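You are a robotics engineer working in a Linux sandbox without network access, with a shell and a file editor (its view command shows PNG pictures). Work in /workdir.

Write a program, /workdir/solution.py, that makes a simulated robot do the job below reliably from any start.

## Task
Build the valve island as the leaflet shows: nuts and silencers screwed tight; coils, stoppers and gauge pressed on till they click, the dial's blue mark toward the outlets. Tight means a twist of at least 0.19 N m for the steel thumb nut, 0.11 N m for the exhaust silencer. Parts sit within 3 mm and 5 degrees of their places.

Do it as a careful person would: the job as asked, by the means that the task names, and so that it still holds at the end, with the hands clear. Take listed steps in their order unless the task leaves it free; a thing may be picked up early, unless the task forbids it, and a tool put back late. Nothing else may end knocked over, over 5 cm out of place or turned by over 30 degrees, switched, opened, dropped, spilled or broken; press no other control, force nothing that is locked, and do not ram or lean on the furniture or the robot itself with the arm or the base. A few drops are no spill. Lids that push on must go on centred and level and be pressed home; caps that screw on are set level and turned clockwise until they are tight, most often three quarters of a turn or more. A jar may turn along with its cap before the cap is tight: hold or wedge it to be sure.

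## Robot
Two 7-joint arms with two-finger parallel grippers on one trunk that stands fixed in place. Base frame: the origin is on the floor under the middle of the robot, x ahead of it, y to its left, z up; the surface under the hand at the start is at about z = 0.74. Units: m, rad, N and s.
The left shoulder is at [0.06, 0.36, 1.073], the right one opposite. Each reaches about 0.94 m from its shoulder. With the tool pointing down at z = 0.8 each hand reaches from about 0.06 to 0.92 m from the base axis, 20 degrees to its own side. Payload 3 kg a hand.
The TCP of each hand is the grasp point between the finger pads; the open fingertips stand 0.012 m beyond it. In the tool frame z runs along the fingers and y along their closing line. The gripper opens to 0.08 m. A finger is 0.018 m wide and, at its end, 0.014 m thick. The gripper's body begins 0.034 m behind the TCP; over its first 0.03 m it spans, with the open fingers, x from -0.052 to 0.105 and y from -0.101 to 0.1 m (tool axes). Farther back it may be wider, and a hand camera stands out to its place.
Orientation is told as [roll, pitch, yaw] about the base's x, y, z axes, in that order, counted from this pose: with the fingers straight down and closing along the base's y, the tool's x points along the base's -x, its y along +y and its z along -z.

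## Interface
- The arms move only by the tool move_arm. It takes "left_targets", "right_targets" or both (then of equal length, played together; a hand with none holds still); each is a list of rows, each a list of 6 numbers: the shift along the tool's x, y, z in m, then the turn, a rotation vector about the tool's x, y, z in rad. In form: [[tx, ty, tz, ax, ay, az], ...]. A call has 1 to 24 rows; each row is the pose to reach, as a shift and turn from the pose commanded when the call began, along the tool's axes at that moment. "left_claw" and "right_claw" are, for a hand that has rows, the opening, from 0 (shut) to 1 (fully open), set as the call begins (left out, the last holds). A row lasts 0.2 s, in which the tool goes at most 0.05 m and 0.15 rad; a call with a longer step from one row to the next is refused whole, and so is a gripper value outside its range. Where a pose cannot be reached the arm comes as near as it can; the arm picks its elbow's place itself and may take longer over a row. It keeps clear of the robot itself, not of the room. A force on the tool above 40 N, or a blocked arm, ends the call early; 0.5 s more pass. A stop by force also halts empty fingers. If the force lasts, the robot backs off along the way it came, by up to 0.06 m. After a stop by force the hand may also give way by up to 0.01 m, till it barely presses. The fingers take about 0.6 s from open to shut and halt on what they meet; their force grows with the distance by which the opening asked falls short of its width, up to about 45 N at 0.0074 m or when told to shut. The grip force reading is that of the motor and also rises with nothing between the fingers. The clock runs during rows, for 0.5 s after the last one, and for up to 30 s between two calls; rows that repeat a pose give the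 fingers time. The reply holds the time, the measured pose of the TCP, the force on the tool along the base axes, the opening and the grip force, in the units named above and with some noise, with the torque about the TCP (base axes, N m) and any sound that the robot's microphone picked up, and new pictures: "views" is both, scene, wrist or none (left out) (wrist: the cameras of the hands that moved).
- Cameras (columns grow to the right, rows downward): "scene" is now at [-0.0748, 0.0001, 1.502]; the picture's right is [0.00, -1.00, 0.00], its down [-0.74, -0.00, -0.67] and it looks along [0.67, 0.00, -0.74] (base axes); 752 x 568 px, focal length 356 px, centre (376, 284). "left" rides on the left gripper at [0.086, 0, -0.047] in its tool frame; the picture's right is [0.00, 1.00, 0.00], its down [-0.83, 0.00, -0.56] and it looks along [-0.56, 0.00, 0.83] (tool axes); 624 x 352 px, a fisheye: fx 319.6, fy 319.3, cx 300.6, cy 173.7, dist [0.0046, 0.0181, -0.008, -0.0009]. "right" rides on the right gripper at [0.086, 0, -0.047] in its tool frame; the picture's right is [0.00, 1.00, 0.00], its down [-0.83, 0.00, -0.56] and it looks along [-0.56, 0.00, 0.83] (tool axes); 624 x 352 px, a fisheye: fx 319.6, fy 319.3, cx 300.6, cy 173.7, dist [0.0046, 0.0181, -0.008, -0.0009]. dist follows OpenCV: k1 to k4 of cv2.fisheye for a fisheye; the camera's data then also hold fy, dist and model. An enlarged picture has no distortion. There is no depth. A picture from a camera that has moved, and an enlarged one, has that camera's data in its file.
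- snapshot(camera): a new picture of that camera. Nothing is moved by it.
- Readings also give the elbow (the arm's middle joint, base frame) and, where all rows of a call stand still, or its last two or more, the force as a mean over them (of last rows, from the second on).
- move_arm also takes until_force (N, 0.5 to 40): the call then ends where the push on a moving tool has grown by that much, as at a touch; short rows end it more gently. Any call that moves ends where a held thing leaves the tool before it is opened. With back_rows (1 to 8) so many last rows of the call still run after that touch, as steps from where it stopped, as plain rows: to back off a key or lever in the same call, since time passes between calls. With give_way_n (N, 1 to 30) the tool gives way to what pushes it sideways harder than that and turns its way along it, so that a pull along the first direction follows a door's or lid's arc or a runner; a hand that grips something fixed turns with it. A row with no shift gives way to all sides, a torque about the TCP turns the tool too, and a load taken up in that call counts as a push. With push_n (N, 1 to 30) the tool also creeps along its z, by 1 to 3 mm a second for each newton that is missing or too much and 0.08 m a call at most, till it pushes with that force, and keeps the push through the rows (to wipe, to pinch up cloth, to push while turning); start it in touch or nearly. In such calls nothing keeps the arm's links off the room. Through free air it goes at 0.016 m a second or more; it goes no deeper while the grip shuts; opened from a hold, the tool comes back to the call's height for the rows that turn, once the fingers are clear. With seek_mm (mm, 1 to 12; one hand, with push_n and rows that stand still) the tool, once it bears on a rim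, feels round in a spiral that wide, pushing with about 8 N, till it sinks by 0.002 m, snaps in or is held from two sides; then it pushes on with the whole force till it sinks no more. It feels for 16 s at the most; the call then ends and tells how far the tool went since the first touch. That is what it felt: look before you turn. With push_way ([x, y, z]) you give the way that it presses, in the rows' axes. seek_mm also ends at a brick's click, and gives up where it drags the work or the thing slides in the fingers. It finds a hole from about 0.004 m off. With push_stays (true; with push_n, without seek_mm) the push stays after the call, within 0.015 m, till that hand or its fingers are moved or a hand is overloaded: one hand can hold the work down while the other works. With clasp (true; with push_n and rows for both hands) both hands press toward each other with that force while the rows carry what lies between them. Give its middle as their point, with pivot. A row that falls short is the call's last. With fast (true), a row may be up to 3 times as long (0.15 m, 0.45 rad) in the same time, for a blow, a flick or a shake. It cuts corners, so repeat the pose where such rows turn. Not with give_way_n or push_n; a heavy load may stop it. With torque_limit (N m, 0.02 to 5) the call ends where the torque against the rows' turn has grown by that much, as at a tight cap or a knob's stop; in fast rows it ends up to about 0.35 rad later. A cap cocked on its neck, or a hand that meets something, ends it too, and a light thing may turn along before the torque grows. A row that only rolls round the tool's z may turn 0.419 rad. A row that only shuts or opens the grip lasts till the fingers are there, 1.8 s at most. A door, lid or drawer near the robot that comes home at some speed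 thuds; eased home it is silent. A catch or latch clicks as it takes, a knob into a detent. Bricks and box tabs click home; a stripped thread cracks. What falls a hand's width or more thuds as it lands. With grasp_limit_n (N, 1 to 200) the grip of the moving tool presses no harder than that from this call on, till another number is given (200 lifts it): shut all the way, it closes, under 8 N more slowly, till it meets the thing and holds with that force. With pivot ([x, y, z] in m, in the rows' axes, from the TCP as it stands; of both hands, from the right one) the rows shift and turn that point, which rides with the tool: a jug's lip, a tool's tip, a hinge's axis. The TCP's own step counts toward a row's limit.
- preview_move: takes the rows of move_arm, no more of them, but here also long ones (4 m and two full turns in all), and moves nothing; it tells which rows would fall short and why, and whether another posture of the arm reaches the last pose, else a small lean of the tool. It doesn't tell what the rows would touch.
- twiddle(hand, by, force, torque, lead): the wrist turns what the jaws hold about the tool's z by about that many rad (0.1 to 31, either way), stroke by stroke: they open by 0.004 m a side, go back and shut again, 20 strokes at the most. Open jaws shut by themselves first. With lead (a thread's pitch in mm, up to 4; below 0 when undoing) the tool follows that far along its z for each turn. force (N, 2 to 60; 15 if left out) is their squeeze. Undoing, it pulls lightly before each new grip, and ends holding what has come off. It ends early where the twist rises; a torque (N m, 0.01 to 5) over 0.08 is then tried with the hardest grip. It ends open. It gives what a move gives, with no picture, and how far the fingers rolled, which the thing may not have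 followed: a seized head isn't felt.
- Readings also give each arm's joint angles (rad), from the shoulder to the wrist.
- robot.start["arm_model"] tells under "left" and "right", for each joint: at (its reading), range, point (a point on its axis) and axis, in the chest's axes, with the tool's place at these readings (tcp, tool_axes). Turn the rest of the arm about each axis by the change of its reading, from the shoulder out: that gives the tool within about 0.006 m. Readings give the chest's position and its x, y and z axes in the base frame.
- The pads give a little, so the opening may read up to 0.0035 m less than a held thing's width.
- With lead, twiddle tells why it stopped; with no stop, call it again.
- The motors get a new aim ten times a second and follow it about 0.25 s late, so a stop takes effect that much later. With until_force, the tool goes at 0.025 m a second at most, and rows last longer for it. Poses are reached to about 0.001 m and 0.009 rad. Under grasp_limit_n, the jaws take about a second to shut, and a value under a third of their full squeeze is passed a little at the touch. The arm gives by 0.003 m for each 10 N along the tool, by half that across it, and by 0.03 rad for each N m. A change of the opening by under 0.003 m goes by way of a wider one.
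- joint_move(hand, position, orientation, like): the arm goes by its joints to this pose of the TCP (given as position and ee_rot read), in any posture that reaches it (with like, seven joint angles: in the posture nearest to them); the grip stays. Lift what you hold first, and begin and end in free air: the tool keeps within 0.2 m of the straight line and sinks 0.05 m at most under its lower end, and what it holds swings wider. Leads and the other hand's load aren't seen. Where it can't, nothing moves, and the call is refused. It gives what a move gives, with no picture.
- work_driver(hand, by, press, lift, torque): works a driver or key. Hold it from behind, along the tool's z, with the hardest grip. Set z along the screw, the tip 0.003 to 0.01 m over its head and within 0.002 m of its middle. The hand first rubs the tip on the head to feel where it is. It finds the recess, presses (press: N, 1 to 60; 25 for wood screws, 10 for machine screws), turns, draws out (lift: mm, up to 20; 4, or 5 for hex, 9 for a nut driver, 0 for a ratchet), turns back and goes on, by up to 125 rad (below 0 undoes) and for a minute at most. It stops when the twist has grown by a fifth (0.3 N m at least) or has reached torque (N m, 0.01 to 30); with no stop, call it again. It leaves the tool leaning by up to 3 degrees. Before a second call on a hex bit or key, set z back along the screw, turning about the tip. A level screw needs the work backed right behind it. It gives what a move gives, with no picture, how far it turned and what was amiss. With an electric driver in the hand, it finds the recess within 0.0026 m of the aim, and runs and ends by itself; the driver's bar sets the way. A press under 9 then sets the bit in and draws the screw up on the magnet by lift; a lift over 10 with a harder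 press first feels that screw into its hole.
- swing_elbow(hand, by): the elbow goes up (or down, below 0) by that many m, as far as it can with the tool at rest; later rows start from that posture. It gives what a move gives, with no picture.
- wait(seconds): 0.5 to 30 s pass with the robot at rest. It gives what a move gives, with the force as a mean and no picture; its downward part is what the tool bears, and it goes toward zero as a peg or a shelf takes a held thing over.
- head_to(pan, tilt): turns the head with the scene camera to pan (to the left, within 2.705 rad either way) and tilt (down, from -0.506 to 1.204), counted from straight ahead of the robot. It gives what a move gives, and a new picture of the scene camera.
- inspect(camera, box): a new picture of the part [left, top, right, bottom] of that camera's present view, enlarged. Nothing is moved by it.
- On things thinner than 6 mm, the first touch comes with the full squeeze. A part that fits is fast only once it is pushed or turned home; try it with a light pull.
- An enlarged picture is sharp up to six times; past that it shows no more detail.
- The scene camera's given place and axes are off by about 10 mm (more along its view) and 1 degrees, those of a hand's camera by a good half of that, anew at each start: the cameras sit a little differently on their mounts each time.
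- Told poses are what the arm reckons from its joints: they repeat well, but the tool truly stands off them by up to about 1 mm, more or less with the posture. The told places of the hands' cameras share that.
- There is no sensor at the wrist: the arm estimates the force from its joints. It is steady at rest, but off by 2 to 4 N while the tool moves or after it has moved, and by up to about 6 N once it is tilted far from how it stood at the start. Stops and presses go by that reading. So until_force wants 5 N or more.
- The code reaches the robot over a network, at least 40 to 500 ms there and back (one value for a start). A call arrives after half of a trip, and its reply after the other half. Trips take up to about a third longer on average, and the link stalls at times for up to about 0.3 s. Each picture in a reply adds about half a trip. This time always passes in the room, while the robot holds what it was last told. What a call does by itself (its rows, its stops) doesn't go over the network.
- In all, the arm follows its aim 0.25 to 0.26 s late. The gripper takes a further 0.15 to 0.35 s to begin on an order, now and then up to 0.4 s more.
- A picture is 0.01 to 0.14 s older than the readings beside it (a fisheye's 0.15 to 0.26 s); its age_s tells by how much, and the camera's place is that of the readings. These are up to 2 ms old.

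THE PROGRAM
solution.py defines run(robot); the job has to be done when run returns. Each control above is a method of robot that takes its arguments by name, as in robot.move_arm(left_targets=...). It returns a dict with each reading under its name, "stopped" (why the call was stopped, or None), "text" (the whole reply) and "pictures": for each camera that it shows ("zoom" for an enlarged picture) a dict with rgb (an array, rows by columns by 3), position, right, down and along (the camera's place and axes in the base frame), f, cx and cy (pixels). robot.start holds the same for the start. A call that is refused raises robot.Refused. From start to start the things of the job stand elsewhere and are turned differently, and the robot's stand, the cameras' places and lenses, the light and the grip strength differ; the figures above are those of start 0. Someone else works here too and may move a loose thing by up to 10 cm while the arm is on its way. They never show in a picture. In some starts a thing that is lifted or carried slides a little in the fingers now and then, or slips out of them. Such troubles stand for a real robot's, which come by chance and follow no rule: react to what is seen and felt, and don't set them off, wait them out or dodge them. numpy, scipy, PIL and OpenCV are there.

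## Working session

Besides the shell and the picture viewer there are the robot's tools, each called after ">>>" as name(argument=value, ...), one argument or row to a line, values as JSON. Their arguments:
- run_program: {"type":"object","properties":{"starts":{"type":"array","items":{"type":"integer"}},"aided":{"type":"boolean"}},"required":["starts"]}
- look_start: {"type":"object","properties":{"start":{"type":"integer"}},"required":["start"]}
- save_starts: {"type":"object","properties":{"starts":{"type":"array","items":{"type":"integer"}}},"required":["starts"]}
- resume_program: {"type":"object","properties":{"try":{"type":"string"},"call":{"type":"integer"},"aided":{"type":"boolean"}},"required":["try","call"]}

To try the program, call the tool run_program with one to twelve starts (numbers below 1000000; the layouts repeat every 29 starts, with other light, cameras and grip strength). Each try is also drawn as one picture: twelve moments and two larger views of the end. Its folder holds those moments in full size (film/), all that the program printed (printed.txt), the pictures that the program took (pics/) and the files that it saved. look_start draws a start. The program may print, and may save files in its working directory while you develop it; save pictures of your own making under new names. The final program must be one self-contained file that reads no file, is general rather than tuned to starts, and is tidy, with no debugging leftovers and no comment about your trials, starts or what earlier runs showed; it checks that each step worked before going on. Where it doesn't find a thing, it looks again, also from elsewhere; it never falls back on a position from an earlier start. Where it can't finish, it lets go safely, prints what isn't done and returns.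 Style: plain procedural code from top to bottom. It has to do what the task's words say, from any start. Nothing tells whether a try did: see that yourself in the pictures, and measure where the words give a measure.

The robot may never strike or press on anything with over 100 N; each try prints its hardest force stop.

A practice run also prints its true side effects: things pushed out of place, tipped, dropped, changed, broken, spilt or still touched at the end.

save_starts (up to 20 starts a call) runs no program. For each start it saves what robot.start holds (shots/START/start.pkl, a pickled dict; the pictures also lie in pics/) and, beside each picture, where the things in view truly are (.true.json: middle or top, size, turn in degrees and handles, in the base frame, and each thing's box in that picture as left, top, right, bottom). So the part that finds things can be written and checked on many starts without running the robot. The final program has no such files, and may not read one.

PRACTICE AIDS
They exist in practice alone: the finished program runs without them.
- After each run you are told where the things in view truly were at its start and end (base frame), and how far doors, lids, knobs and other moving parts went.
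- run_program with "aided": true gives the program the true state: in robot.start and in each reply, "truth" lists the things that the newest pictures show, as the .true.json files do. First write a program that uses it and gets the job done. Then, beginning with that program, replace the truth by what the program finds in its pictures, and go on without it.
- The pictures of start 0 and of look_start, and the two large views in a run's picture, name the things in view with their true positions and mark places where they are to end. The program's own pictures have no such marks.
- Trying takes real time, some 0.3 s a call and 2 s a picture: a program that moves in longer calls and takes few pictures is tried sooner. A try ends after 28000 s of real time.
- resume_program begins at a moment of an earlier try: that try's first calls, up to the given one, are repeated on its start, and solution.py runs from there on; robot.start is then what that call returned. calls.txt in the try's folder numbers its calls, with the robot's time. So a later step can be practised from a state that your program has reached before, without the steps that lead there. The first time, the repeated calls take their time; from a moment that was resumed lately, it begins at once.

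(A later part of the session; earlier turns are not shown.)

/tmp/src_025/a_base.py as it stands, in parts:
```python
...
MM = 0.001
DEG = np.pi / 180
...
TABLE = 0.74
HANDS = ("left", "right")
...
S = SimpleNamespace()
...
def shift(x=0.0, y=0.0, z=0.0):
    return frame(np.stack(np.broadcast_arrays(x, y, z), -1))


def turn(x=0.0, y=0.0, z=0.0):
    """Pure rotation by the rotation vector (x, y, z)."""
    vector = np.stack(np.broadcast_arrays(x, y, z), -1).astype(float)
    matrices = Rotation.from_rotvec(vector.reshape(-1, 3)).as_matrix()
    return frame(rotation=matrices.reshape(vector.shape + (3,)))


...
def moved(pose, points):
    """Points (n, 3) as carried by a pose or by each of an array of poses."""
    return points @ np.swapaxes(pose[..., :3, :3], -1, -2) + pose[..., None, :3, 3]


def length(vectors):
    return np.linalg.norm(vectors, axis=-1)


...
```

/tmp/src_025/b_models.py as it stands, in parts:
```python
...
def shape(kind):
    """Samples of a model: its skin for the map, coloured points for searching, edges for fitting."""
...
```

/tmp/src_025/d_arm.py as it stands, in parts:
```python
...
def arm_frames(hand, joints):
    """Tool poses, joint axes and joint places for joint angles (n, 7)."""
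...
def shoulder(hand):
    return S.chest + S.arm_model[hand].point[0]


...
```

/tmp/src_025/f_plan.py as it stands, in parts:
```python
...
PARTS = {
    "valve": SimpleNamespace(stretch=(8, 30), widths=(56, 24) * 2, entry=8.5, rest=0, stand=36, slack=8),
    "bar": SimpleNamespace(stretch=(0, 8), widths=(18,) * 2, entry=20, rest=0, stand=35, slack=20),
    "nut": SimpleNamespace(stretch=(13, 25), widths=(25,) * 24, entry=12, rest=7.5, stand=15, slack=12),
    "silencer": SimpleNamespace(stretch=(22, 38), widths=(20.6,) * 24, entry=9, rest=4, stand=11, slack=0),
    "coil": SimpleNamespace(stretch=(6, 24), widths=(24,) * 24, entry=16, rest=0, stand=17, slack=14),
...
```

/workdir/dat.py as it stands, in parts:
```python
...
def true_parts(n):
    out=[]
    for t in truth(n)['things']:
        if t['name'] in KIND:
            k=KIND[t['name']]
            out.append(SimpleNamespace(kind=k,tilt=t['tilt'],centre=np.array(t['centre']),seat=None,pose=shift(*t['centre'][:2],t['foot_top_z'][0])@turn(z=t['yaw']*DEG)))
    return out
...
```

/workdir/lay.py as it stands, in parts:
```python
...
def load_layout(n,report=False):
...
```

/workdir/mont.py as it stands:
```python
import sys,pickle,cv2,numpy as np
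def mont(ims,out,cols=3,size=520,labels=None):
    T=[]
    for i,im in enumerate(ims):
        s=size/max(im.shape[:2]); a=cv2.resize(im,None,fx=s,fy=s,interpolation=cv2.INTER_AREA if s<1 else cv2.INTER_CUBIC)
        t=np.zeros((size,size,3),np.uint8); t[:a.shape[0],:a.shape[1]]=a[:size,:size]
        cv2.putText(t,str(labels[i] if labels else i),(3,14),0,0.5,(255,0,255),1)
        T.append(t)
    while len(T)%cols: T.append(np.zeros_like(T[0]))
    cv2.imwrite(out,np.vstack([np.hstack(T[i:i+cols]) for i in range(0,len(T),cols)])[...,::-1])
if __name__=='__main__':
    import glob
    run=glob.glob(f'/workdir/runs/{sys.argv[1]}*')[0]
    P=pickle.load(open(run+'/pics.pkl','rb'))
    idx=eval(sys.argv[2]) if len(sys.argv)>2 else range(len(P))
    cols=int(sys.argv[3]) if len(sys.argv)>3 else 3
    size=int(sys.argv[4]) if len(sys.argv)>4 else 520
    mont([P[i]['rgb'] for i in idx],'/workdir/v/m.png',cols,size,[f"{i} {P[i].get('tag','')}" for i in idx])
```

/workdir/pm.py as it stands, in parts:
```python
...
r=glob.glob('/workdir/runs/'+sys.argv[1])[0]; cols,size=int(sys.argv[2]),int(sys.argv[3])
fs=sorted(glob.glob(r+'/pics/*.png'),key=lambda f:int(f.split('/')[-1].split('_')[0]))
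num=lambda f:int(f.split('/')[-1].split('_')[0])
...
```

View /workdir/v/m.png

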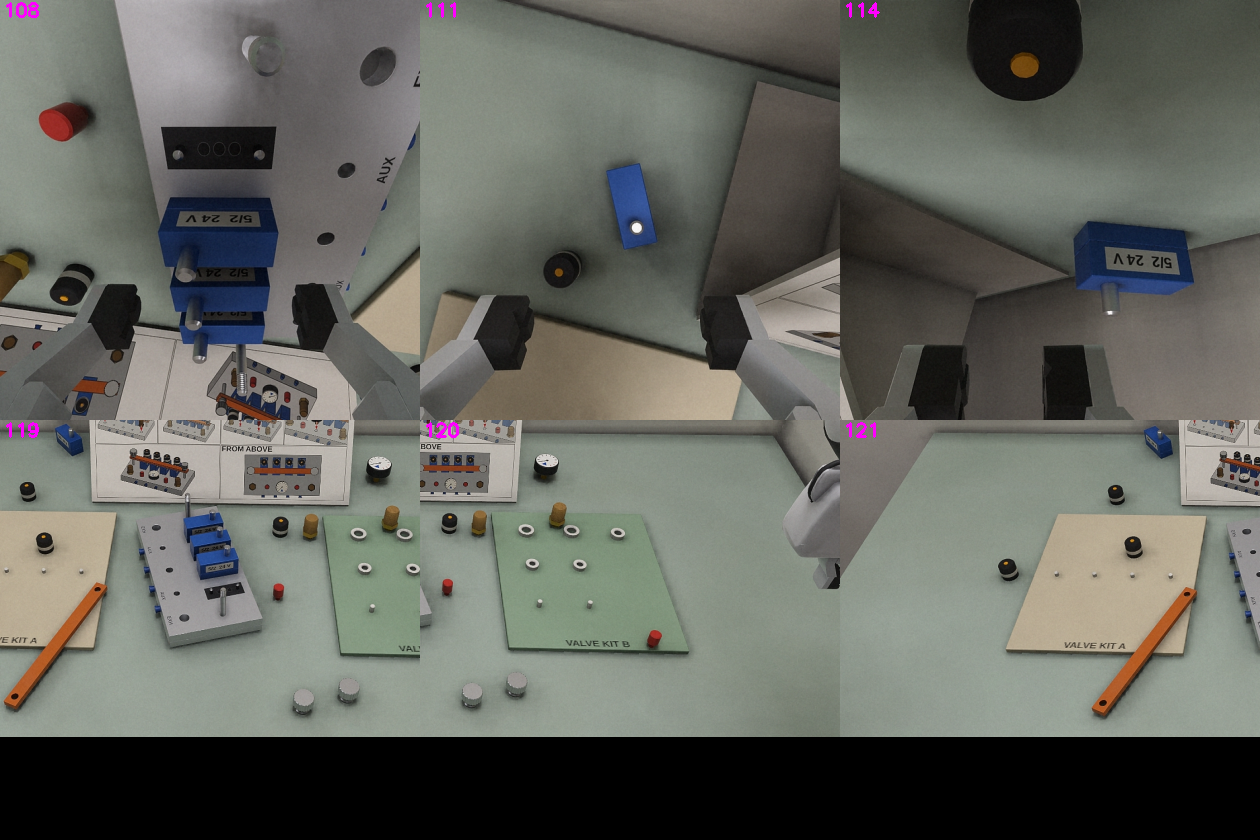

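```bash
cd /workdir && cat src/a_base.py src/b_models.py
```

```text
"""Build the valve island: valves, clamp bar, nuts, silencers, coils, stoppers, gauge.

Every thing on the bench has a small solid model, which is matched to the
pictures first by its colours and then by its edges. The same models give a
height map that keeps the hands clear. A part that cannot be taken from above
by a hand that also reaches its seat is first stood up on a free spot.

Poses are 4 x 4 matrices in the base frame; lengths are in metres, except in
the model tables, which are in millimetres.
"""
from dataclasses import dataclass
from types import SimpleNamespace

import cv2
import numpy as np
from scipy.optimize import least_squares
from scipy.spatial.transform import Rotation

MM = 0.001
DEG = np.pi / 180
MM_DEG = np.repeat([MM, DEG], 3)
TABLE = 0.74
HANDS = ("left", "right")
UP = np.array([0.0, 0.0, 1.0])

# What is known during a run: the robot, its readings, the cameras and the things.
S = SimpleNamespace()


class Trouble(Exception):
    """A step did not work; the text tells what was seen or felt."""


@dataclass(eq=False)
class Thing:
    """Something on the bench. Its pose is None while it is not found; a fitted part has a seat on the manifold."""
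    kind: str
    pose: np.ndarray = None
    seat: np.ndarray = None


def log(*words): pass  # DEV
# ---------------------------------------------------------------- geometry

def frame(position=(0, 0, 0), rotation=np.eye(3)):
    """Pose, or array of poses, from positions and rotation matrices."""
    position, rotation = np.asarray(position, float), np.asarray(rotation, float)
    pose = np.zeros(np.broadcast_shapes(position.shape[:-1], rotation.shape[:-2]) + (4, 4))
    pose[..., :3, :3], pose[..., :3, 3], pose[..., 3, 3] = rotation, position, 1
    return pose


def shift(x=0.0, y=0.0, z=0.0):
    return frame(np.stack(np.broadcast_arrays(x, y, z), -1))


def turn(x=0.0, y=0.0, z=0.0):
    """Pure rotation by the rotation vector (x, y, z)."""
    vector = np.stack(np.broadcast_arrays(x, y, z), -1).astype(float)
    matrices = Rotation.from_rotvec(vector.reshape(-1, 3)).as_matrix()
    return frame(rotation=matrices.reshape(vector.shape + (3,)))


def twist(six):
    """Pose from a shift and a rotation vector."""
    six = np.moveaxis(np.asarray(six, float), -1, 0)
    return shift(*six[:3]) @ turn(*six[3:])


def untwist(pose):
    turns = Rotation.from_matrix(pose[..., :3, :3].reshape(-1, 3, 3)).as_rotvec()
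    return np.concatenate([pose[..., :3, 3], turns.reshape(pose.shape[:-2] + (3,))], -1)


def inverse(pose):
    back = np.swapaxes(pose[..., :3, :3], -1, -2)
    return frame(-(back @ pose[..., :3, 3:])[..., 0], back)


def moved(pose, points):
    """Points (n, 3) as carried by a pose or by each of an array of poses."""
    return points @ np.swapaxes(pose[..., :3, :3], -1, -2) + pose[..., None, :3, 3]


def length(vectors):
    return np.linalg.norm(vectors, axis=-1)


def unit(vectors):
    return vectors / np.maximum(length(vectors), 1e-12)[..., None]


def tilt(pose):
    """Angle between a pose's z axis and the vertical."""
    return np.arccos(np.clip(pose[..., 2, 2], -1, 1))


def heading(pose):
    return np.arctan2(pose[..., 1, 0], pose[..., 0, 0])


def wrapped(angle):
    return (angle + np.pi) % (2 * np.pi) - np.pi


def blend(start, end, share):
    """Poses on the straight way from start to end."""
    return start @ twist(np.multiply.outer(share, untwist(inverse(start) @ end)))


def grid(*axes):
    return [a.ravel() for a in np.meshgrid(*axes, indexing="ij")]


def circle(count):
    return np.arange(count) * 2 * np.pi / count


def cells(low, high, spacing):
    """Middles of equal cells, no wider than spacing, that fill low..high."""
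    count = max(1, int(np.ceil((high - low) / spacing)))
    return low + (np.arange(count) + 0.5) * (high - low) / count


DOWN = turn(y=np.pi)
# ---------------------------------------------------------------- models (millimetres)

def drum(z0, z1, r0, r1, paint, x=0, y=0, exact=True):
    """Cylinder or cone frustum along z. Only exact solids lend their edges to a fit."""
    r = max(r0, r1)
    return SimpleNamespace(low=np.array([x - r, y - r, z0]) * MM, high=np.array([x + r, y + r, z1]) * MM,
                           radii=(r0 * MM, r1 * MM), paint=paint, exact=exact and paint != "plain")


def block(x, y, z, paint):
    low, high = np.array([x, y, z], float).T * MM
    return SimpleNamespace(low=low, high=high, radii=None, paint=paint, exact=paint != "plain")


# The manifold's origin lies on its top face, amid the gaskets; +y points away from the outlets.
PLATE = 26 * MM
STATIONS = (-60, -20, 20, 60)
STUDS = (-102, 102)
EXHAUSTS = (-95, 95)
AUXILIARIES = (-48, 48)
STUD_ROW, PORT_ROW, STEM, MARK = -14, -66, 14, 10.5

# The leaflet's steps: each part and its seat, which is the pose of its foot on the manifold.
SEATS = [(kind, shift(x * MM, y * MM, z * MM)) for kind, xs, y, z in (
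    ("valve", STATIONS, 0, 0), ("bar", (0,), STUD_ROW, 30), ("nut", STUDS, STUD_ROW, 38),
    ("silencer", EXHAUSTS, PORT_ROW, -9), ("coil", STATIONS, STEM, 30), ("stopper", AUXILIARIES, PORT_ROW, -10),
    ("gauge", (0,), PORT_ROW, -10)) for x in xs]
SCREWS, CLIPS = ("nut", "silencer"), ("coil", "stopper", "gauge")

LEAFLET_LEAN = 30 * DEG
WALLS = np.array([0.375, -0.68])  # back and right wall, from midway between the mats

# A part's origin is the middle of its foot; +z is up when it is fitted.
SOLIDS = {
    "manifold": [block((-122, 122), (-93, 36.6), (-0.5, 0), "white"),
                 block((-121.9, 121.9), (-92.9, 36.5), (-26, -0.5), "plain")]
    + [block((x - 11, x + 11), (-27, 27), (0, 0.05), "black") for x in STATIONS]
    + [drum(0, 8.5, 2.5, 2.5, "plain", x, y) for x in STATIONS for y in (-20, 20)]
    + [drum(0, 50, 4, 4, "plain", x, STUD_ROW) for x in STUDS]
    + [drum(0, 0.05, r, r, "hole", x, PORT_ROW) for x, r in ((-95, 7), (-48, 4.5), (0, 5.5), (48, 4.5), (95, 7))]
    + [block((x - 4, x + 4), (-100, -93), (-17, -9), "plain") for x in STATIONS],
    "valve": [block((-11.85, 11.85), (-27.8, 27.8), (0, 29.7), "blue"),
              block((-11.9, 11.9), (-20, 20), (13.7, 25.3), "white"),
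              drum(29.7, 44.3, 4.5, 4.5, "steel", 0, STEM), drum(44.3, 45.8, 4.5, 3.3, "steel", 0, STEM)],
    "bar": [block((-113.7, 113.7), (-8.83, 8.83), (0, 8), "orange")]
    + [drum(-0.05, 8.05, 4.75, 4.75, "hole", x) for x in STUDS],
    "nut": [drum(0, 2.3, 9, 9, "steel"), drum(2.3, 3.2, 9, 7.4, "steel"), drum(3.2, 13, 7.5, 7.5, "steel"),
            drum(13, 25, 12.7, 12.25, "steel"), drum(-0.05, 0, 4.6, 4.6, "hole")],
    "silencer": [drum(0, 2.2, 5, 6.4, "brass"), drum(2.2, 9, 6.4, 6.4, "brass"),
                 drum(9, 15, 12, 12, "brass", exact=False), drum(15, 36.6, 10.5, 10.5, "brown"),
                 drum(36.6, 39.8, 10.5, 9, "brown")],
    "coil": [drum(0, 8, 12, 12, "black"), drum(8, 14, 12.08, 12.08, "band"), drum(14, 22.9, 12, 12, "black"),
             drum(22.9, 25, 12, 10.5, "gloss"), drum(25, 25.8, 2.77, 2.77, "brass"),
             drum(-0.05, 0, 11.9, 11.9, "gloss", exact=False),
             drum(25.8, 25.85, 1.5, 1.5, "dot", exact=False), drum(-0.1, -0.05, 1.5, 1.5, "no dot", exact=False)],
    "stopper": [drum(0, 1.3, 2.8, 4, "red"), drum(1.3, 10, 4, 4, "red"), drum(10, 24.6, 7.5, 7.5, "red"),
                drum(24.6, 25.6, 7.5, 6.5, "red", exact=False)],
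    "gauge": [drum(0, 1.3, 3.8, 5, "brass"), drum(1.3, 10, 5, 5, "brass"), drum(10, 18, 7.5, 7.5, "brass"),
              drum(18, 19.6, 18.5, 20.1, "black"), drum(19.6, 34.6, 20.1, 20.1, "black"),
              drum(34.6, 36.2, 20.1, 18.3, "black"), drum(36.2, 36.25, 18.2, 18.2, "dial"),
              drum(36.25, 36.3, 3.5, 3.5, "blue", 0, -MARK, exact=False)],
    "left mat": [block((-140, 140), (-120, 120), (0, 8), "beige")]
    + [drum(8, 14, 3, 3, "plain", 0, y) for y in (-84, -28, 28, 84)],
    "right mat": [block((-140, 140), (-120, 120), (0, 8), "green")]
    + [drum(8, 14, 11, 11, "white", 90, y) for y in (-70, 0, 70)]
    + [drum(8, 14, 9, 9, "white", 16, y) for y in (0, 70)]
    + [drum(8, 18, 4, 4, "plain", -61, y) for y in (0, 70)],
    "leaflet": [block((0, 2), (-210, 210), (0, 297), "print")],
    "leaflet foot": [block((0, 0.1), (-210, 210), (0, 70), "white"), block((0, 0.1), (-235, 235), (-25, 0), "tinted")]
    + [block((0, 0.1), y, (0, 70), "tinted") for y in ((-235, -210), (210, 235))],
}

# Only its small orange dot tells a coil's top from its foot, so those spots count many times their area.
TELLTALES, TELLTALE_WEIGHT = ("dot", "no dot"), 25

# Boxes (x, y, z, spacing of check points) round the hand's body, its camera and its flange, in the tool frame.
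HAND_BODY = [((-17, 17), (-101, 101), (-52, -34), 8), ((-32, 32), (-104, 104), (-110, -62), 16),
             ((-53, -30), (-30, 30), (-95, -42), 10), ((72, 100), (-22, 22), (-60, -44), 9),
             ((30, 114), (-22, 22), (-95, -66), 14), ((-50, 50), (-50, 50), (-170, -105), 25)]


def scatter(area, spacing):
    """Two columns of numbers in 0..1 that spread points evenly over an area."""
    k = np.arange(max(3, int(area / spacing ** 2))) + 0.5
    return k / len(k), k * 0.618034 % 1


def surface(solid, spacing):
    """Points on a solid, their normals and the area that each stands for."""
    low, high = solid.low, solid.high
    patches = []
    if solid.radii is None:
        for axis, side in zip(*grid([0, 1, 2], [0, 1])):
            area = np.delete(high - low, axis).prod()
            shares = np.insert(np.stack(scatter(area, spacing), 1), axis, side, 1)
            patches.append((low + shares * (high - low), (2 * side - 1) * np.eye(3)[axis], area))
    else:
        (r0, r1), rise, middle = solid.radii, high[2] - low[2], (low + high) * [0.5, 0.5, 0]
        for radii, heights, outward, upward, area in (
                ((r0, r1), (low[2], high[2]), rise, r0 - r1, np.pi * (r0 + r1) * np.hypot(rise, r0 - r1)),
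                ((0, r0), (low[2], low[2]), 0, -1, np.pi * r0 ** 2),
                ((0, r1), (high[2], high[2]), 0, 1, np.pi * r1 ** 2)):
            share, around = scatter(area, spacing)
            out = np.stack([np.cos(2 * np.pi * around), np.sin(2 * np.pi * around), 0 * around], 1)
            radius = np.sqrt(np.interp(share, [0, 1], np.square(radii)))
            points = middle + out * radius[:, None] + np.outer(np.interp(share, [0, 1], heights), UP)
            patches.append((points, unit(outward * out + upward * UP), area))
    return (np.vstack([p for p, _, _ in patches]), np.vstack([np.broadcast_to(n, p.shape) for p, n, _ in patches]),
            np.concatenate([np.full(len(p), area / len(p)) for p, _, area in patches]))


def rims(solid, spacing):
    """Points on a solid's sharp edges, and the edges' directions there."""
    low, high = solid.low, solid.high
    lines = []
    if solid.radii is None:
        for axis in np.flatnonzero(high - low > MM):
            spans = [[low[k], high[k]] for k in range(3)]
            spans[axis] = cells(low[axis] + 0.5 * MM, high[axis] - 0.5 * MM, spacing)
            lines.append((np.stack(grid(*spans), 1), np.eye(3)[axis]))
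    else:
        for z, r in zip((low[2], high[2]), solid.radii):
            angle = circle(max(16, int(2 * np.pi * r / spacing)))
            out = np.stack([np.cos(angle), np.sin(angle), 0 * angle], 1)
            lines.append(((low + high) * [0.5, 0.5, 0] + r * out + z * UP, np.cross(UP, out)))
    return np.vstack([p for p, _ in lines]), np.vstack([np.broadcast_to(t, p.shape) for p, t in lines])


def pierce(solid, eye, rays):
    """Distance along each ray to a solid (infinite for a miss) and the normal there."""
    rays = np.where(abs(rays) < 1e-9, 1e-9, rays)
    planes = (solid.low - eye) / rays, (solid.high - eye) / rays
    enter, leave = np.minimum(*planes), np.maximum(*planes)
    if solid.radii is None:
        depth = enter.max(1)
        normals = -np.sign(rays) * (enter == depth[:, None])
        return np.where((depth < leave.min(1)) & (depth > 0), depth, np.inf), normals
    slope = (solid.radii[1] - solid.radii[0]) / (solid.high[2] - solid.low[2])
    off = (eye - (solid.low + solid.high) / 2)[..., :2]
    radius = solid.radii[0] + slope * (eye[..., 2] - solid.low[2])
    a = (rays[:, :2] ** 2).sum(1) - (slope * rays[:, 2]) ** 2
    b = (rays[:, :2] * off).sum(1) - slope * radius * rays[:, 2]
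    c = (off ** 2).sum(-1) - radius ** 2
    root = b * b - a * c
    side = (-b - np.sqrt(np.maximum(root, 0))) / np.where(abs(a) < 1e-15, 1e-15, a)
    cap = enter[:, 2]
    on_cap = (a * cap + 2 * b) * cap + c <= 0
    on_side = (root > 0) & (side > cap) & (side < leave[:, 2])
    depth = np.where(on_cap, cap, np.where(on_side, side, np.inf))
    normals = unit(np.c_[unit(off + side[:, None] * rays[:, :2]), np.full(len(rays), -slope)])
    normals[on_cap] = -np.sign(rays[on_cap, 2:]) * UP
    return np.where(depth > 0, depth, np.inf), normals


def passing(low, high, eye, rays):
    """Numbers of the rays that pass through the ball round a box."""
    to_middle = (low + high) / 2 - eye
    miss = (to_middle ** 2).sum(-1) - np.einsum("...k,...k", to_middle, rays) ** 2
    return np.flatnonzero(miss < ((high - low) ** 2).sum() / 4)


def bounds(solids):
    return np.min([solid.low for solid in solids], 0), np.max([solid.high for solid in solids], 0)


def cast(bodies, eye, rays):
    """What rays meet first among (solids, pose) pairs: distance, body number, paint and normal."""
    depth, body = np.full(len(rays), np.inf), np.full(len(rays), -1)
    paint, normal = np.full(len(rays), "", "U6"), np.zeros((len(rays), 3))
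    for number, (solids, pose) in enumerate(bodies):
        local_eye, local_rays = (eye - pose[:3, 3]) @ pose[:3, :3], rays @ pose[:3, :3]
        close = passing(*bounds(solids), local_eye, local_rays)
        local_eye, local_rays = np.broadcast_to(local_eye, rays.shape)[close], local_rays[close]
        for solid in solids if len(close) else ():
            near = passing(solid.low, solid.high, local_eye, local_rays)
            new, normals = pierce(solid, local_eye[near], local_rays[near])
            first = new < depth[close[near]]
            hit = close[near[first]]
            depth[hit], body[hit], paint[hit] = new[first], number, solid.paint
            normal[hit] = normals[first] @ pose[:3, :3].T
    return depth, body, paint, normal


SHAPES = {}
SIGHTLINES = unit(surface(block((-9, 9), (-9, 9), (-9, 9), ""), 4 * MM)[0])


def shape(kind):
    """Samples of a model: its skin for the map, coloured points for searching, edges for fitting."""
    if kind not in SHAPES:
        solids = SOLIDS[kind]
        low, high = bounds(solids)
        spacing = min(np.sqrt(sum(surface(s, 1.0)[2].sum() for s in solids) / 500), 8 * MM)
        samples = [surface(s, spacing) for s in solids]
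        points, normals, areas = (np.concatenate(column) for column in zip(*samples))
        paints = np.concatenate([[s.paint] * len(patch[2]) for s, patch in zip(solids, samples)])
        rays = np.repeat(SIGHTLINES, len(points), 0)
        starts = np.tile(points + 0.01 * MM * normals, (len(SIGHTLINES), 1)) - rays
        open_air = cast([(solids, np.eye(4))], starts, rays)[0].reshape(len(SIGHTLINES), -1) > 1 - 0.01 * MM
        shown = open_air * areas * np.where(np.isin(paints, TELLTALES), TELLTALE_WEIGHT, 1)
        seen = shown.max(0) > 0
        edges = [rims(s, spacing / 2.5) for s in solids if s.exact]
        skin = np.vstack([surface(s, 1.1 * MM)[0] for s in solids] + [rims(s, MM)[0] for s in solids])
        SHAPES[kind] = SimpleNamespace(
            middle=(low + high) / 2, radius=length(high - low) / 2, height=high[2], spacing=spacing, skin=skin,
            hull=np.vstack([rims(s, spacing * 1.5)[0] for s in solids if s.paint != "hole"]).astype(np.float32),
            points=points[seen], normals=normals[seen], paints=paints[seen], shown=shown[:, seen].astype(np.float32),
            edges=np.vstack([p for p, _ in edges]), tangents=np.vstack([t for _, t in edges]))
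    return SHAPES[kind]


def middle_of(thing):
    return moved(thing.pose, shape(thing.kind).middle[None])[0]


def fitted(kind=None):
    return [part for part in S.parts if part.seat is not None and kind in (None, part.kind)]


def loose(kind=None):
    return [part for part in S.parts if part.seat is None and kind in (None, part.kind)]


def occupant(seat):
    return next((part for part in fitted() if length((part.seat - seat)[:2, 3]) < MM), None)


def on_manifold(part):
    low, high = bounds(SOLIDS["manifold"][:1])
    middle = moved(inverse(S.manifold.pose), middle_of(part)[None])[0]
    return (middle[:2] > low[:2]).all() and (middle[:2] < high[:2]).all()
```

```bash
cd /workdir && cat src/e_look.py; cat lay.py; cat t18.py; cat dev/hooks.py
```

```text
# ---------------------------------------------------------------- looking about

def nearest_hand(point):
    return min(HANDS, key=lambda hand: length((point - shoulder(hand))[:2]))


def viewpoints(hand, target, distances, leans, nods=(0,)):
    """Reachable, clear tool poses whose camera sees the target, with their joints and costs."""
    yaw, lean, distance, nod = grid(circle(24), leans, distances, nods)
    poses = turn(z=yaw) @ turn(y=lean) @ DOWN
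    eye = poses @ S.lens[hand].pose @ twist(S.mount[hand]) @ turn(x=nod)
    poses[:, :3, 3] = target - eye[:, :3, 3] - distance[:, None] * eye[:, :3, 2]
    chart()
    poses = poses[clearance(shift(z=-0.02) @ poses, hand_points(0.08, 0)) >= MARGINS[-1]]
    joints, cost = postures(hand, poses)
    good = cost < 2
    if not good.any():
        raise Trouble(f"the {hand} hand finds no place to look from")
    return poses[good], joints[good], cost[good]


def look_down_on(hand, target, distance, radius, next_joints=None):
    """A picture of the target by a hand's camera, from as steep above as is handy."""
    poses, joints, cost = viewpoints(hand, target, (distance, 1.3 * distance), (0, 0.3, 0.6, 0.85))
    eyes = poses @ S.lens[hand].pose
    detour = length(joints - (S.joints[hand] if next_joints is None else next_joints))
    best = np.argmin(cost + 6 * eyes[:, 2, 2] + 6 * length(eyes[:, :3, 3] - target) + 0.3 * detour)
    travel(hand, poses[best], joints[best], opening=0.06)
    return photograph(hand, target, radius)


def look_aslant(hand, target):
    """A close picture of the target from another side than the one that the hand's camera is on."""
    poses, joints, cost = viewpoints(hand, target, (0.17, 0.22), (-0.3, 0, 0.3))
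    novelty = length(poses[:, :3, 0] - S.tool[hand][:3, 0])
    distance = length((poses @ S.lens[hand].pose)[:, :3, 3] - target)
    best = np.argmin(cost - np.minimum(novelty, 1.3) + 10 * distance + 0.5 * S.random.random(len(cost)))
    travel(hand, poses[best], joints[best], opening=0.06)
    return photograph(hand, target, 0.09)


def calibration_views(hand):
    """Pictures of the manifold from places that differ as much as the arm allows."""
    target = moved(S.manifold.pose, np.array([[0, -20 * MM, 0]]))[0]
    poses, joints, cost = viewpoints(hand, target, (0.22, 0.28, 0.38), (-0.2, 0, 0.3, 0.6), (-0.15, 0.15))
    distance = length((poses @ S.lens[hand].pose)[:, :3, 3] - target)
    traits = np.c_[0.7 * poses[:, :3, 0], poses[:, :3, 2], 7 * distance]
    chosen = [int(np.argmin(cost + 4 * distance + length(poses[:, :3, 2] + UP) + poses[:, 0, 0]))]
    while len(chosen) < 5:
        novelty = length(traits[:, None] - traits[chosen]).min(1)
        chosen.append(int(np.argmax(novelty - 0.3 * cost - distance)))
    views = []
    for k in sorted(chosen, key=lambda k: -joints[k, 6]):
        travel(hand, poses[k], joints[k])
        views.append(photograph(hand, target, 0.135))
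    return views


def wide_view():
    """The whole bench as the head camera sees it, with the hands out of the way."""
    for hand in HANDS:
        park(hand)
    return photograph("scene", [0.68, 0.03, TABLE], 0.66)


def head_views():
    """The bench in three enlarged pictures of the head camera."""
    for hand in HANDS:
        park(hand)
    x, y = bench_middle()
    return [photograph("scene", [x, y + aside, TABLE], 0.31) for aside in (0.38, 0.01, -0.36)]


def follow_manifold():
    for part in fitted():
        part.pose = S.manifold.pose @ part.seat


def turn_head():
    """Let the head camera look another way, a little off its first."""
    pan, nod = S.robot.start["head pan, tilt"] + S.random.uniform(-0.12, 0.12, 2)
    reply = note(S.robot.head_to(pan=pan, tilt=nod))
    S.lens["scene"].pose = as_view("scene", reply["pictures"]["scene"]).told


def search_manifold(views):
    """Find the manifold in the head camera's views, or else with each hand's camera."""
    if find_manifold(views):
        return
    for hand, aside in zip(HANDS, (0.12, -0.12)):
        view = look_down_on(hand, np.r_[bench_middle() + [-0.08, aside], TABLE], 0.42, 0.25)
        if hand not in S.white:
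            balance([view])
        if find_manifold([view]):
            return
    raise Trouble("no camera shows the manifold")


def survey_bench():
    """Find the furniture of the bench and the manifold, and learn how the three cameras sit."""
    wide = wide_view()
    S.leaflet.pose = S.manifold.pose = S.mats[0].pose = S.mats[1].pose = None
    balance([wide])
    if not find_bench(wide):
        turn_head()
        raise Trouble("the head camera does not show the mats and the leaflet")
    search_manifold([wide])
    for hand in sorted(HANDS, key=lambda hand: hand == nearest_hand(S.manifold.pose[:3, 3])):
        if calibrate(calibration_views(hand)) < 0.6:
            raise Trouble(f"the {hand} camera's pictures of the manifold do not agree")
    views = [wide_view()] + head_views()
    if calibrate(views[::2]) < 0.5:
        raise Trouble("the head camera does not show the manifold where the hands saw it")
    find_bench(views[0])
    balance(views)
    for thing in S.mats + [S.leaflet]:
        refine(thing, views, 5 * LEVEL, (6, 4, 2))
    survey(views[1:])
    sweep(tuple(MAIN_PAINT))


def survey_again():
    """Forget where the loose things were, and find them anew."""
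    views = head_views()
    for part in loose():
        part.pose = None
    if not place_manifold(views[1], 6):
        search_manifold(views)
        place_manifold(views[1], 6)
    for mat in S.mats:
        maps = [clues(view, [mat]) for view in views]
        crowd = mat.pose @ twist(S.random.normal(size=(300, 6)) * 40 * LEVEL * MM_DEG * [1, 1, 1, 1, 1, 0.3])
        find = climb(mat.kind, crowd, 8 * LEVEL, views, maps)
        if find.share > share_of(mat, views, maps) + 0.1:
            mat.pose = find.pose
            refine(mat, views, 5 * LEVEL, (6, 4, 2))
    if S.doubted:
        target = middle_of(S.manifold)
        close = look_down_on(nearest_hand(target), target, 0.26, 0.14)
        place_manifold(close)
        survey([close])
        S.doubted = None
    survey(views)


def sweep(kinds, most_missing=0):
    """Search the bench with the hands' cameras for as long as too many parts of these kinds are missing."""
    for x, y in zip(*grid([0.12, -0.14], [0.42, 0.14, -0.14, -0.42])):
        if sum(part.pose is None and part.kind in kinds for part in loose()) > most_missing:
            target = np.r_[bench_middle() + [x, y], TABLE]
            survey([look_down_on(nearest_hand(target), target, 0.36, 0.2)])


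def place_manifold(view, doubt=3):
    """Fit the manifold, which is known to about the doubt (mm), to a view. Tells whether it is there."""
    before, close = S.manifold.pose, view.camera in HANDS
    best, most = before, 0.4
    for step in np.r_[0, 1.5 * doubt * MM * np.exp(1j * circle(6))]:
        S.manifold.pose = before @ shift(step.real, step.imag)
        for reaches in ((doubt + 1, 2), (1.2, 1)):
            follow_manifold()
            found = refine(S.manifold, [view], (doubt, doubt, 1 * close, 0.1 * close, 0.1 * close, doubt / 3), reaches)
        if found > most + 0.03 * bool(step):
            best, most = S.manifold.pose, found
        if most > 0.6:
            break
    log("manifold", view.camera, round(most, 2), untwist(inverse(before) @ best) / MM_DEG)  # DEV
    S.manifold.pose = frame(best[:3, 3]) @ turn(z=heading(best))
    follow_manifold()
    return best is not before


def locate(part, views):
    """Find a loose part anew, near where it was, in close views. Tells whether it is there."""
    before, spot, part.pose = part.pose, middle_of(part), None
    maps = [clues(view) for view in views]
    finds = guesses(part.kind, spot, views, maps, ground(), before)
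    log("locate", part.kind, spot, " ".join(f"{tilt(f.pose) / DEG:.0f}:{f.share:.2f}/{f.edges:.2f}/{f.worth:.2f}" for f in finds[:4]))  # DEV
    if not finds:
        return False
    part.pose, play = finds[0].pose, finds[0].play / 3
    refine(part, views, (2, 2, 1 if len(views) > 1 else 0.2, play, play, 4), (1.5, 1, 0.8))
    edges = refine(Thing(part.kind, part.pose), views[-1:], np.zeros(6), (1,), without=[part])
    share = share_of(part, views[-1:], maps[-1:])
    log("  last view", round(share, 2), round(edges, 2))  # DEV
    borne_out = convincing(finds[0].share, finds[0].edges) and share > 0.15 and edges > 0.3
    if not (borne_out or edges > 0.7 or convincing(share, edges)):
        part.pose = None
        return False
    change = inverse(part.pose) @ before
    spin = np.arctan2(change[1, 0] - change[0, 1], change[0, 0] + change[1, 1])
    if part.kind != "valve":
        part.pose = part.pose @ turn(z=np.pi * round(spin / np.pi) if part.kind == "bar" else spin)
    if part.kind == "gauge":
        part.pose = part.pose @ turn(z=mark_angle(part, views) or 0)
    return True


def shows(view, part):
    """Whether a view has the part whole, and its middle not hidden."""
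    eye, middle = eye_pose(view)[:3, 3], middle_of(part)
    depth = cast(bodies_in(view, [part]), eye, unit(middle - eye)[None])[0][0]
    return frames(view, part) and depth > length(middle - eye)


def review(view, skipped):
    """Check the other loose parts that a close view shows, and look there for those that are missing."""
    maps = [clues(view, loose())]
    for part in loose():
        if part is not skipped and part.pose is not None and shows(view, part):
            trial = Thing(part.kind, part.pose)
            edges = refine(trial, [view], 3 * LEVEL, (3, 1.5), without=[part])
            share = share_of(trial, [view], maps)
            if edges > 0.55 and convincing(share, edges) or not locate(part, [view]) and share > 0:
                part.pose = trial.pose
    survey([view])
from dat import *
from vw import restore, getv
from mont import mont
import os
def load_layout(n,report=False):
    rs=sorted(glob.glob(f'/workdir/runs/01[13]_start{n}'))
    if rs:
        p=min(glob.glob(rs[-1]+'/state_*.pkl'),key=lambda p:int(p.split('_')[-1][:-4])); restore(pickle.load(open(p,'rb')))
    else:
        vars(S).clear(); vars(S).update(pickle.load(open(f'/workdir/v/su{n}.pkl','rb')))
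    S.mirages=[]; S.doubted=None; S.held=dict.fromkeys(HANDS)
    for p in true_parts(n):
        c=[t for t in S.parts if t.kind==p.kind and t.pose is not None and length(middle_of(t)-p.centre)<.02]
        if not c:
            if report: print(n,'MISSED',p.kind,p.centre,p.tilt)
            t=[t for t in S.parts if t.kind==p.kind and (t.pose is None or not any(length(middle_of(t)-q.centre)<.02 for q in true_parts(n)))][0]; t.pose=rested(t.kind,(p.pose@turn(y=p.tilt*DEG))[None],ground())[0]
        elif report and (abs(tilt(c[0].pose)/DEG-p.tilt)>5 or length(middle_of(c[0])-p.centre)>.005): print(n,'off',p.kind,(middle_of(c[0])-p.centre)*1e3,round(tilt(c[0].pose)/DEG),p.tilt)
    if report and loose('gauge')[0].pose is None: print(n,'no gauge')
    chart()
    for h in HANDS: S.joints[h]=postures(h,PARKED[h][None])[0][0]
from lay import *
import time,sys
lib.head_views=lambda: (_ for _ in ()).throw(Trouble('missing'))
for n in eval(sys.argv[1]):
    load_layout(n); t0=time.process_time(); out=[]
    for part in loose():
        if part.pose is not None and length(middle_of(part)-middle_of(S.manifold))<.25 and shut_in(part):
            plan=plan_staging(part,None); out.append(f'WAY {part.kind} {plan and round(plan.cost)}')
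            if plan: part.pose=plan.spot
    for kind,seat in SEATS:
        txt=kind[:3]
        try:
            for k in range(6):
                part,plan=choose(kind,seat)
                pitch=round(np.degrees(np.arccos(np.clip(-plan.grip[2,2],-1,1))))
                txt+=f' {plan.hand[0].upper()}{plan.cost:.0f}'+(f'p{pitch}' if pitch else '')
                if plan.seat is not None: break
                if plan.push is not None: txt+=' PUSH'; part.pose=shift(*plan.push)@part.pose; continue
                txt+=f'[{part.kind[:3]*(part.kind!=kind)}{tilt(part.pose)/DEG:.0f}>{tilt(plan.spot)/DEG:.0f} z{(moved(plan.spot,shape(part.kind).hull)[:,2].min()-TABLE)*1e3:.0f}]'
                part.pose=plan.spot
            else: txt+=' LOOP'; part=loose(kind)[0]
            part.seat=seat; follow_manifold()
        except Trouble as e:
            part=([p for p in loose(kind) if p.pose is not None] or loose(kind))[0]
            txt+=' FAIL '+str(e)[:14]+(str(middle_of(part).round(2)) if part.pose is not None else ''); part.seat=seat; follow_manifold()
        if '[' in txt or 'FAIL' in txt or plan.cost>5: out.append(txt)
    print(n,f'{time.process_time()-t0:.0f}s',' | '.join(out),flush=True)
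# ======== development hooks
import pickle as _pk, time as _time, os as _os, traceback as _tb
np.set_printoptions(precision=2, suppress=True, linewidth=250)
_D = SimpleNamespace(calls=0, views=0, clock=0, t0=_time.time(), truth=None)
def log(*words):
    words = [np.round(w, 4).tolist() if isinstance(w, np.ndarray) and abs(w).max() < 1.2 and w.size == 3 else w for w in words]
    with open('log.txt', 'a') as f:
        print(f'[{_D.calls} v{_D.views} {_D.clock:.0f}s r{_time.time()-_D.t0:.0f} c{_time.process_time():.0f}]', ' '.join(str(w) for w in words).replace('np.float32', '').replace('np.float64', ''), file=f)
class _Robot:
    def __init__(s, robot): s._r = robot; s.start = robot.start; s.Refused = robot.Refused
    def __getattr__(s, name):
        f = getattr(s._r, name)
        def call(**k):
            _D.calls += 1
            r = f(**k)
            _D.clock = r.get('clock', _D.clock); _D.truth = r.get('truth', _D.truth)
            odd = [l[:230].replace("; the commanded pose now lies on the row's line, as far along as the tool got", '') for l in r['text'].split('\n') if name != 'inspect' and 'joints allow' not in l and not l.startswith(('stops so far', 'clock', 'left_', 'right_', 'chest', 'head pan'))]
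            if 'torque_limit' in k or 'until_force' in k or 'push_n' in k:
                h = 'left' if 'left_targets' in k else 'right'; odd.append((r[h + '_contact_force'], r[h + '_torque'][2], r[h + '_grasp_force']))
            if r['stopped'] and 'as much as was asked' not in r['stopped'] and 'torque' not in r['stopped']: odd.append((r['left_joint angles'], r['right_joint angles']))
            if odd or name == 'joint_move': log('   >', name, odd)
            return r
        return call
def _state():
    return {k: v for k, v in vars(S).items() if k not in ('robot', 'heights', 'widened', 'roomy', 'last', 'finds')}
def _save(obj, path):
    import io
    class P(_pk.Pickler):
        def reducer_override(s, o):
            if isinstance(o, Thing): return (SimpleNamespace, (), dict(vars(o)))
            return NotImplemented
    with open(path, 'wb') as f: P(f).dump(obj)
def _restore(st):
    new = {id(t): Thing(**vars(t)) for t in st['things']}
    vars(S).clear(); vars(S).update(st)
    S.things = [new[id(t)] for t in st['things']]; S.manifold, S.leaflet, *rest = S.things; S.mats, S.parts = rest[:2], rest[2:]
    for h in S.held.values():
        if h: h.part = new[id(h.part)]
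_photograph = photograph
def photograph(camera, target, radius):
    v = _photograph(camera, target, radius)
    _os.makedirs('vw', exist_ok=True)
    d = {k: x for k, x in vars(v).items() if k not in ('light', 'maps', 'rgb')}
    d.update(png=cv2.imencode('.png', v.rgb)[1], target=np.array(target), truth=_D.truth)
    _save((_state(), d), f'vw/{_D.views}.pkl'); _D.views += 1
    return v
_persist = persist
def persist(step, *a):
    if step is fit:
        _D.left -= 1; S.step = getattr(S, 'step', -1) + 1
        _save(_state(), f'state_{_D.calls}.pkl'); log('=====', S.step, a[0], a[1][:3, 3] / MM)
        if _D.left < 0: return False
    return _persist(step, *a)
_run = run
def run(robot):
    robot = _Robot(robot); _D.left = globals().get('_LIMIT', 99)
    try:
        if _os.path.exists('/workdir/dev/resume.txt') and robot.start.get('clock', 0) > 1:
            path, count = open('/workdir/dev/resume.txt').read().split(); _D.left = int(count)
            _restore(_pk.load(open(path, 'rb'))); S.robot = robot; chart(); _D.calls = int(path.split('_')[-1][:-4])
            left = job_steps()[S.step:]; S.step -= 1
            while left and persist(fit, *left[0]): left.pop(0)
            persist(free_hands)
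        else:
            _run(robot)
    except Exception:
        log(_tb.format_exc()); print(_tb.format_exc()[-600:])
    import resource; log('END', resource.getrusage(0).ru_maxrss // 1000, 'MB')
```

```bash
cd /workdir && cat > t50.py <<'EOF'
from lay import *
import sys
load_layout(1)
for h in HANDS:
    m=S.arm_model[h]; print(h, shoulder(h), m.range.round(2).tolist())
h='left'; low,high=S.arm_model[h].range.T
rng=np.random.default_rng(0)
q=rng.uniform(low,high,(400000,7)); q[:,3]=rng.uniform(low[3],0.9,len(q)); q[:,4]*=0.1
T=arm_frames(h,q)[0]
d=length(T[:,:3,3]-shoulder(h)); k=d.argmax(); print('tcp',d.max(),q[k].round(2))
tips=moved(T,np.array([[sx*9,sy*54,12] for sx in(-1,1) for sy in(-1,1)])*MM); print('tip',length(tips-shoulder(h)).max())
P=shift(1.0,.272,TABLE)@turn(z=128*DEG); print('valve nearest',length(moved(P,shape('valve').skin)-shoulder(h)).min())
# how often does a 5-10 cm move put a part beyond these distances
ds=[]
for n in range(20):
    for p in true_parts(n):
        a=rng.uniform(0,2*np.pi,2000); r=rng.uniform(.05,.1,2000)
        c=p.centre+np.c_[r*np.cos(a),r*np.sin(a),0*a]
        ds.append((p.kind,np.minimum(*[length(c-shoulder(h)) for h in HANDS]),min(length(p.centre-shoulder(h)) for h in HANDS)))
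allD=np.concatenate([d for _,d,_ in ds])
for t in (.90,.92,.93,.94,.95,.96,.97,.98): print(t,'moved %.3f'%(allD>t).mean(),'start %.3f'%np.mean([s>t for _,_,s in ds]), {k:round(float(np.sum([(d>t).mean() for kk,d,_ in ds if kk==k])/len(ds)),4) for k in PARTS})
EOF
python3 t50.py; grep -h "not where it was" runs/0{16,17,18,20,21,24,25}_*/printed.txt | sort | uniq -c; ls -d runs/0{16,17,18,20,21,24,25}_* | wc -l
```

```text
left [0.06 0.36 1.07] [[-2.86, 2.86], [-1.73, 1.73], [-2.86, 2.86], [0.1, 3.04], [-2.86, 2.86], [-0.58, 3.12], [-3.65, 2.08]]
right [ 0.06 -0.36  1.07] [[-2.86, 2.86], [-1.73, 1.73], [-2.86, 2.86], [0.1, 3.04], [-2.86, 2.86], [-0.58, 3.12], [-3.65, 2.08]]
tcp 0.9443506168503172 [-0.35 -0.75  0.96  0.47 -0.    0.19 -1.92]
tip 0.9807950011057754
valve nearest 0.9650813470512115
0.9 moved 0.068 start 0.040 {'valve': 0.0228, 'bar': 0.0026, 'nut': 0.0091, 'silencer': 0.0107, 'coil': 0.0164, 'stopper': 0.0068, 'gauge': 0.0}
0.92 moved 0.043 start 0.030 {'valve': 0.0165, 'bar': 0.0019, 'nut': 0.0057, 'silencer': 0.0066, 'coil': 0.0091, 'stopper': 0.0037, 'gauge': 0.0}
0.93 moved 0.034 start 0.013 {'valve': 0.014, 'bar': 0.0013, 'nut': 0.0045, 'silencer': 0.0052, 'coil': 0.0064, 'stopper': 0.0026, 'gauge': 0.0}
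0.94 moved 0.026 start 0.000 {'valve': 0.0118, 'bar': 0.0008, 'nut': 0.0035, 'silencer': 0.004, 'coil': 0.0045, 'stopper': 0.0018, 'gauge': 0.0}
0.95 moved 0.021 start 0.000 {'valve': 0.0098, 'bar': 0.0004, 'nut': 0.0026, 'silencer': 0.0031, 'coil': 0.0031, 'stopper': 0.0015, 'gauge': 0.0}
0.96 moved 0.016 start 0.000 {'valve': 0.008, 'bar': 0.0001, 'nut': 0.0019, 'silencer': 0.0023, 'coil': 0.002, 'stopper': 0.0012, 'gauge': 0.0}
0.97 moved 0.012 start 0.000 {'valve': 0.0064, 'bar': 0.0, 'nut': 0.0014, 'silencer': 0.0017, 'coil': 0.0013, 'stopper': 0.0008, 'gauge': 0.0}
0.98 moved 0.008 start 0.000 {'valve': 0.0048, 'bar': 0.0, 'nut': 0.0011, 'silencer': 0.0011, 'coil': 0.0008, 'stopper': 0.0006, 'gauge': 0.0}
      1 Trouble: the bar is not where it was a moment ago.
      1 Trouble: the bar is not where it was seen before.
      2 Trouble: the coil is not where it was a moment ago.
      1 Trouble: the nut is not where it was a moment ago.
     13 Trouble: the nut is not where it was seen before.
      1 Trouble: the silencer is not where it was a moment ago.
      1 Trouble: the silencer is not where it was seen before.
      2 Trouble: the stopper is not where it was a moment ago.
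      2 Trouble: the stopper is not where it was seen before.
      5 Trouble: the valve is not where it was a moment ago.
      2 Trouble: the valve is not where it was seen before.
42
```

```bash
cd /workdir && cat > gl.py <<'EOF'
import sys,glob,cv2,numpy as np
# last picture of each run
ims=[]
for r in sys.argv[1:]:
    for d in sorted(glob.glob('/workdir/runs/'+r)):
        fs=sorted(glob.glob(d+'/pics/*.png'),key=lambda f:int(f.split('/')[-1].split('_')[0]))
        im=cv2.imread(fs[-1]); s=480/max(im.shape[:2]); im=cv2.resize(im,None,fx=s,fy=s,interpolation=cv2.INTER_AREA)
        M=np.zeros((480,480,3),np.uint8); M[:im.shape[0],:im.shape[1]]=im[:480,:480]; cv2.putText(M,d.split('/')[-1],(3,18),0,.6,(255,0,255),2); ims.append(M)
while len(ims)%3: ims.append(0*ims[0])
cv2.imwrite('/workdir/v/m.png',np.vstack([np.hstack(ims[i:i+3]) for i in range(0,len(ims),3)]))
EOF
python3 gl.py 025_start27 025_start28 025_start68 025_start79 025_start83
```

```text
(no output)
```

View /workdir/v/m.png

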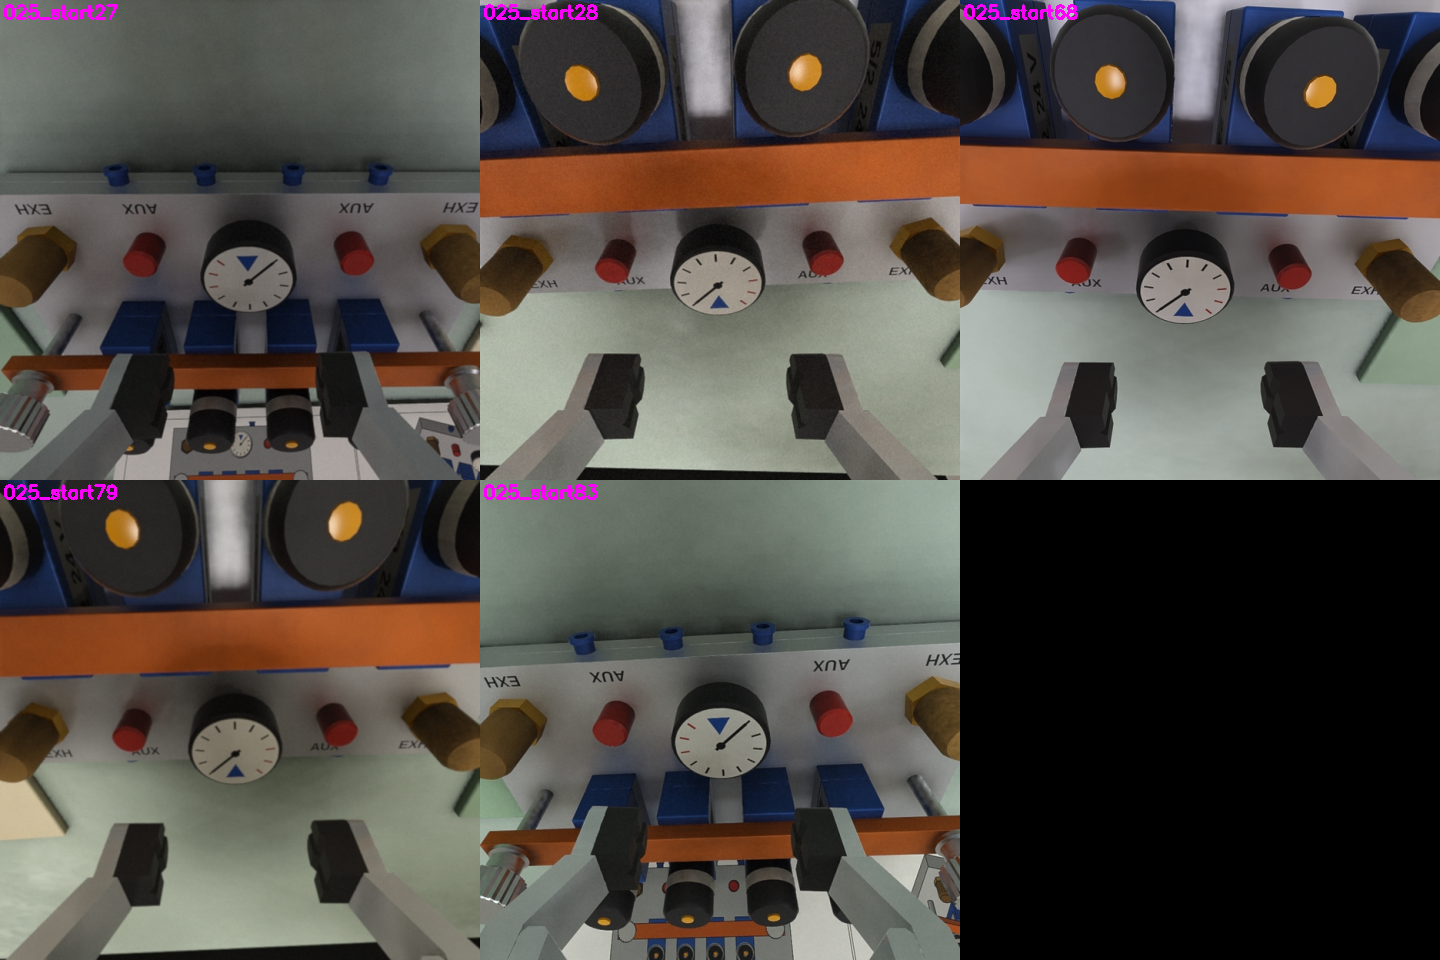

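```bash
cd /workdir && md5sum solution.py
```

```text
3b0d963b3abc7bb36988a40ed6f278a3  solution.py
```

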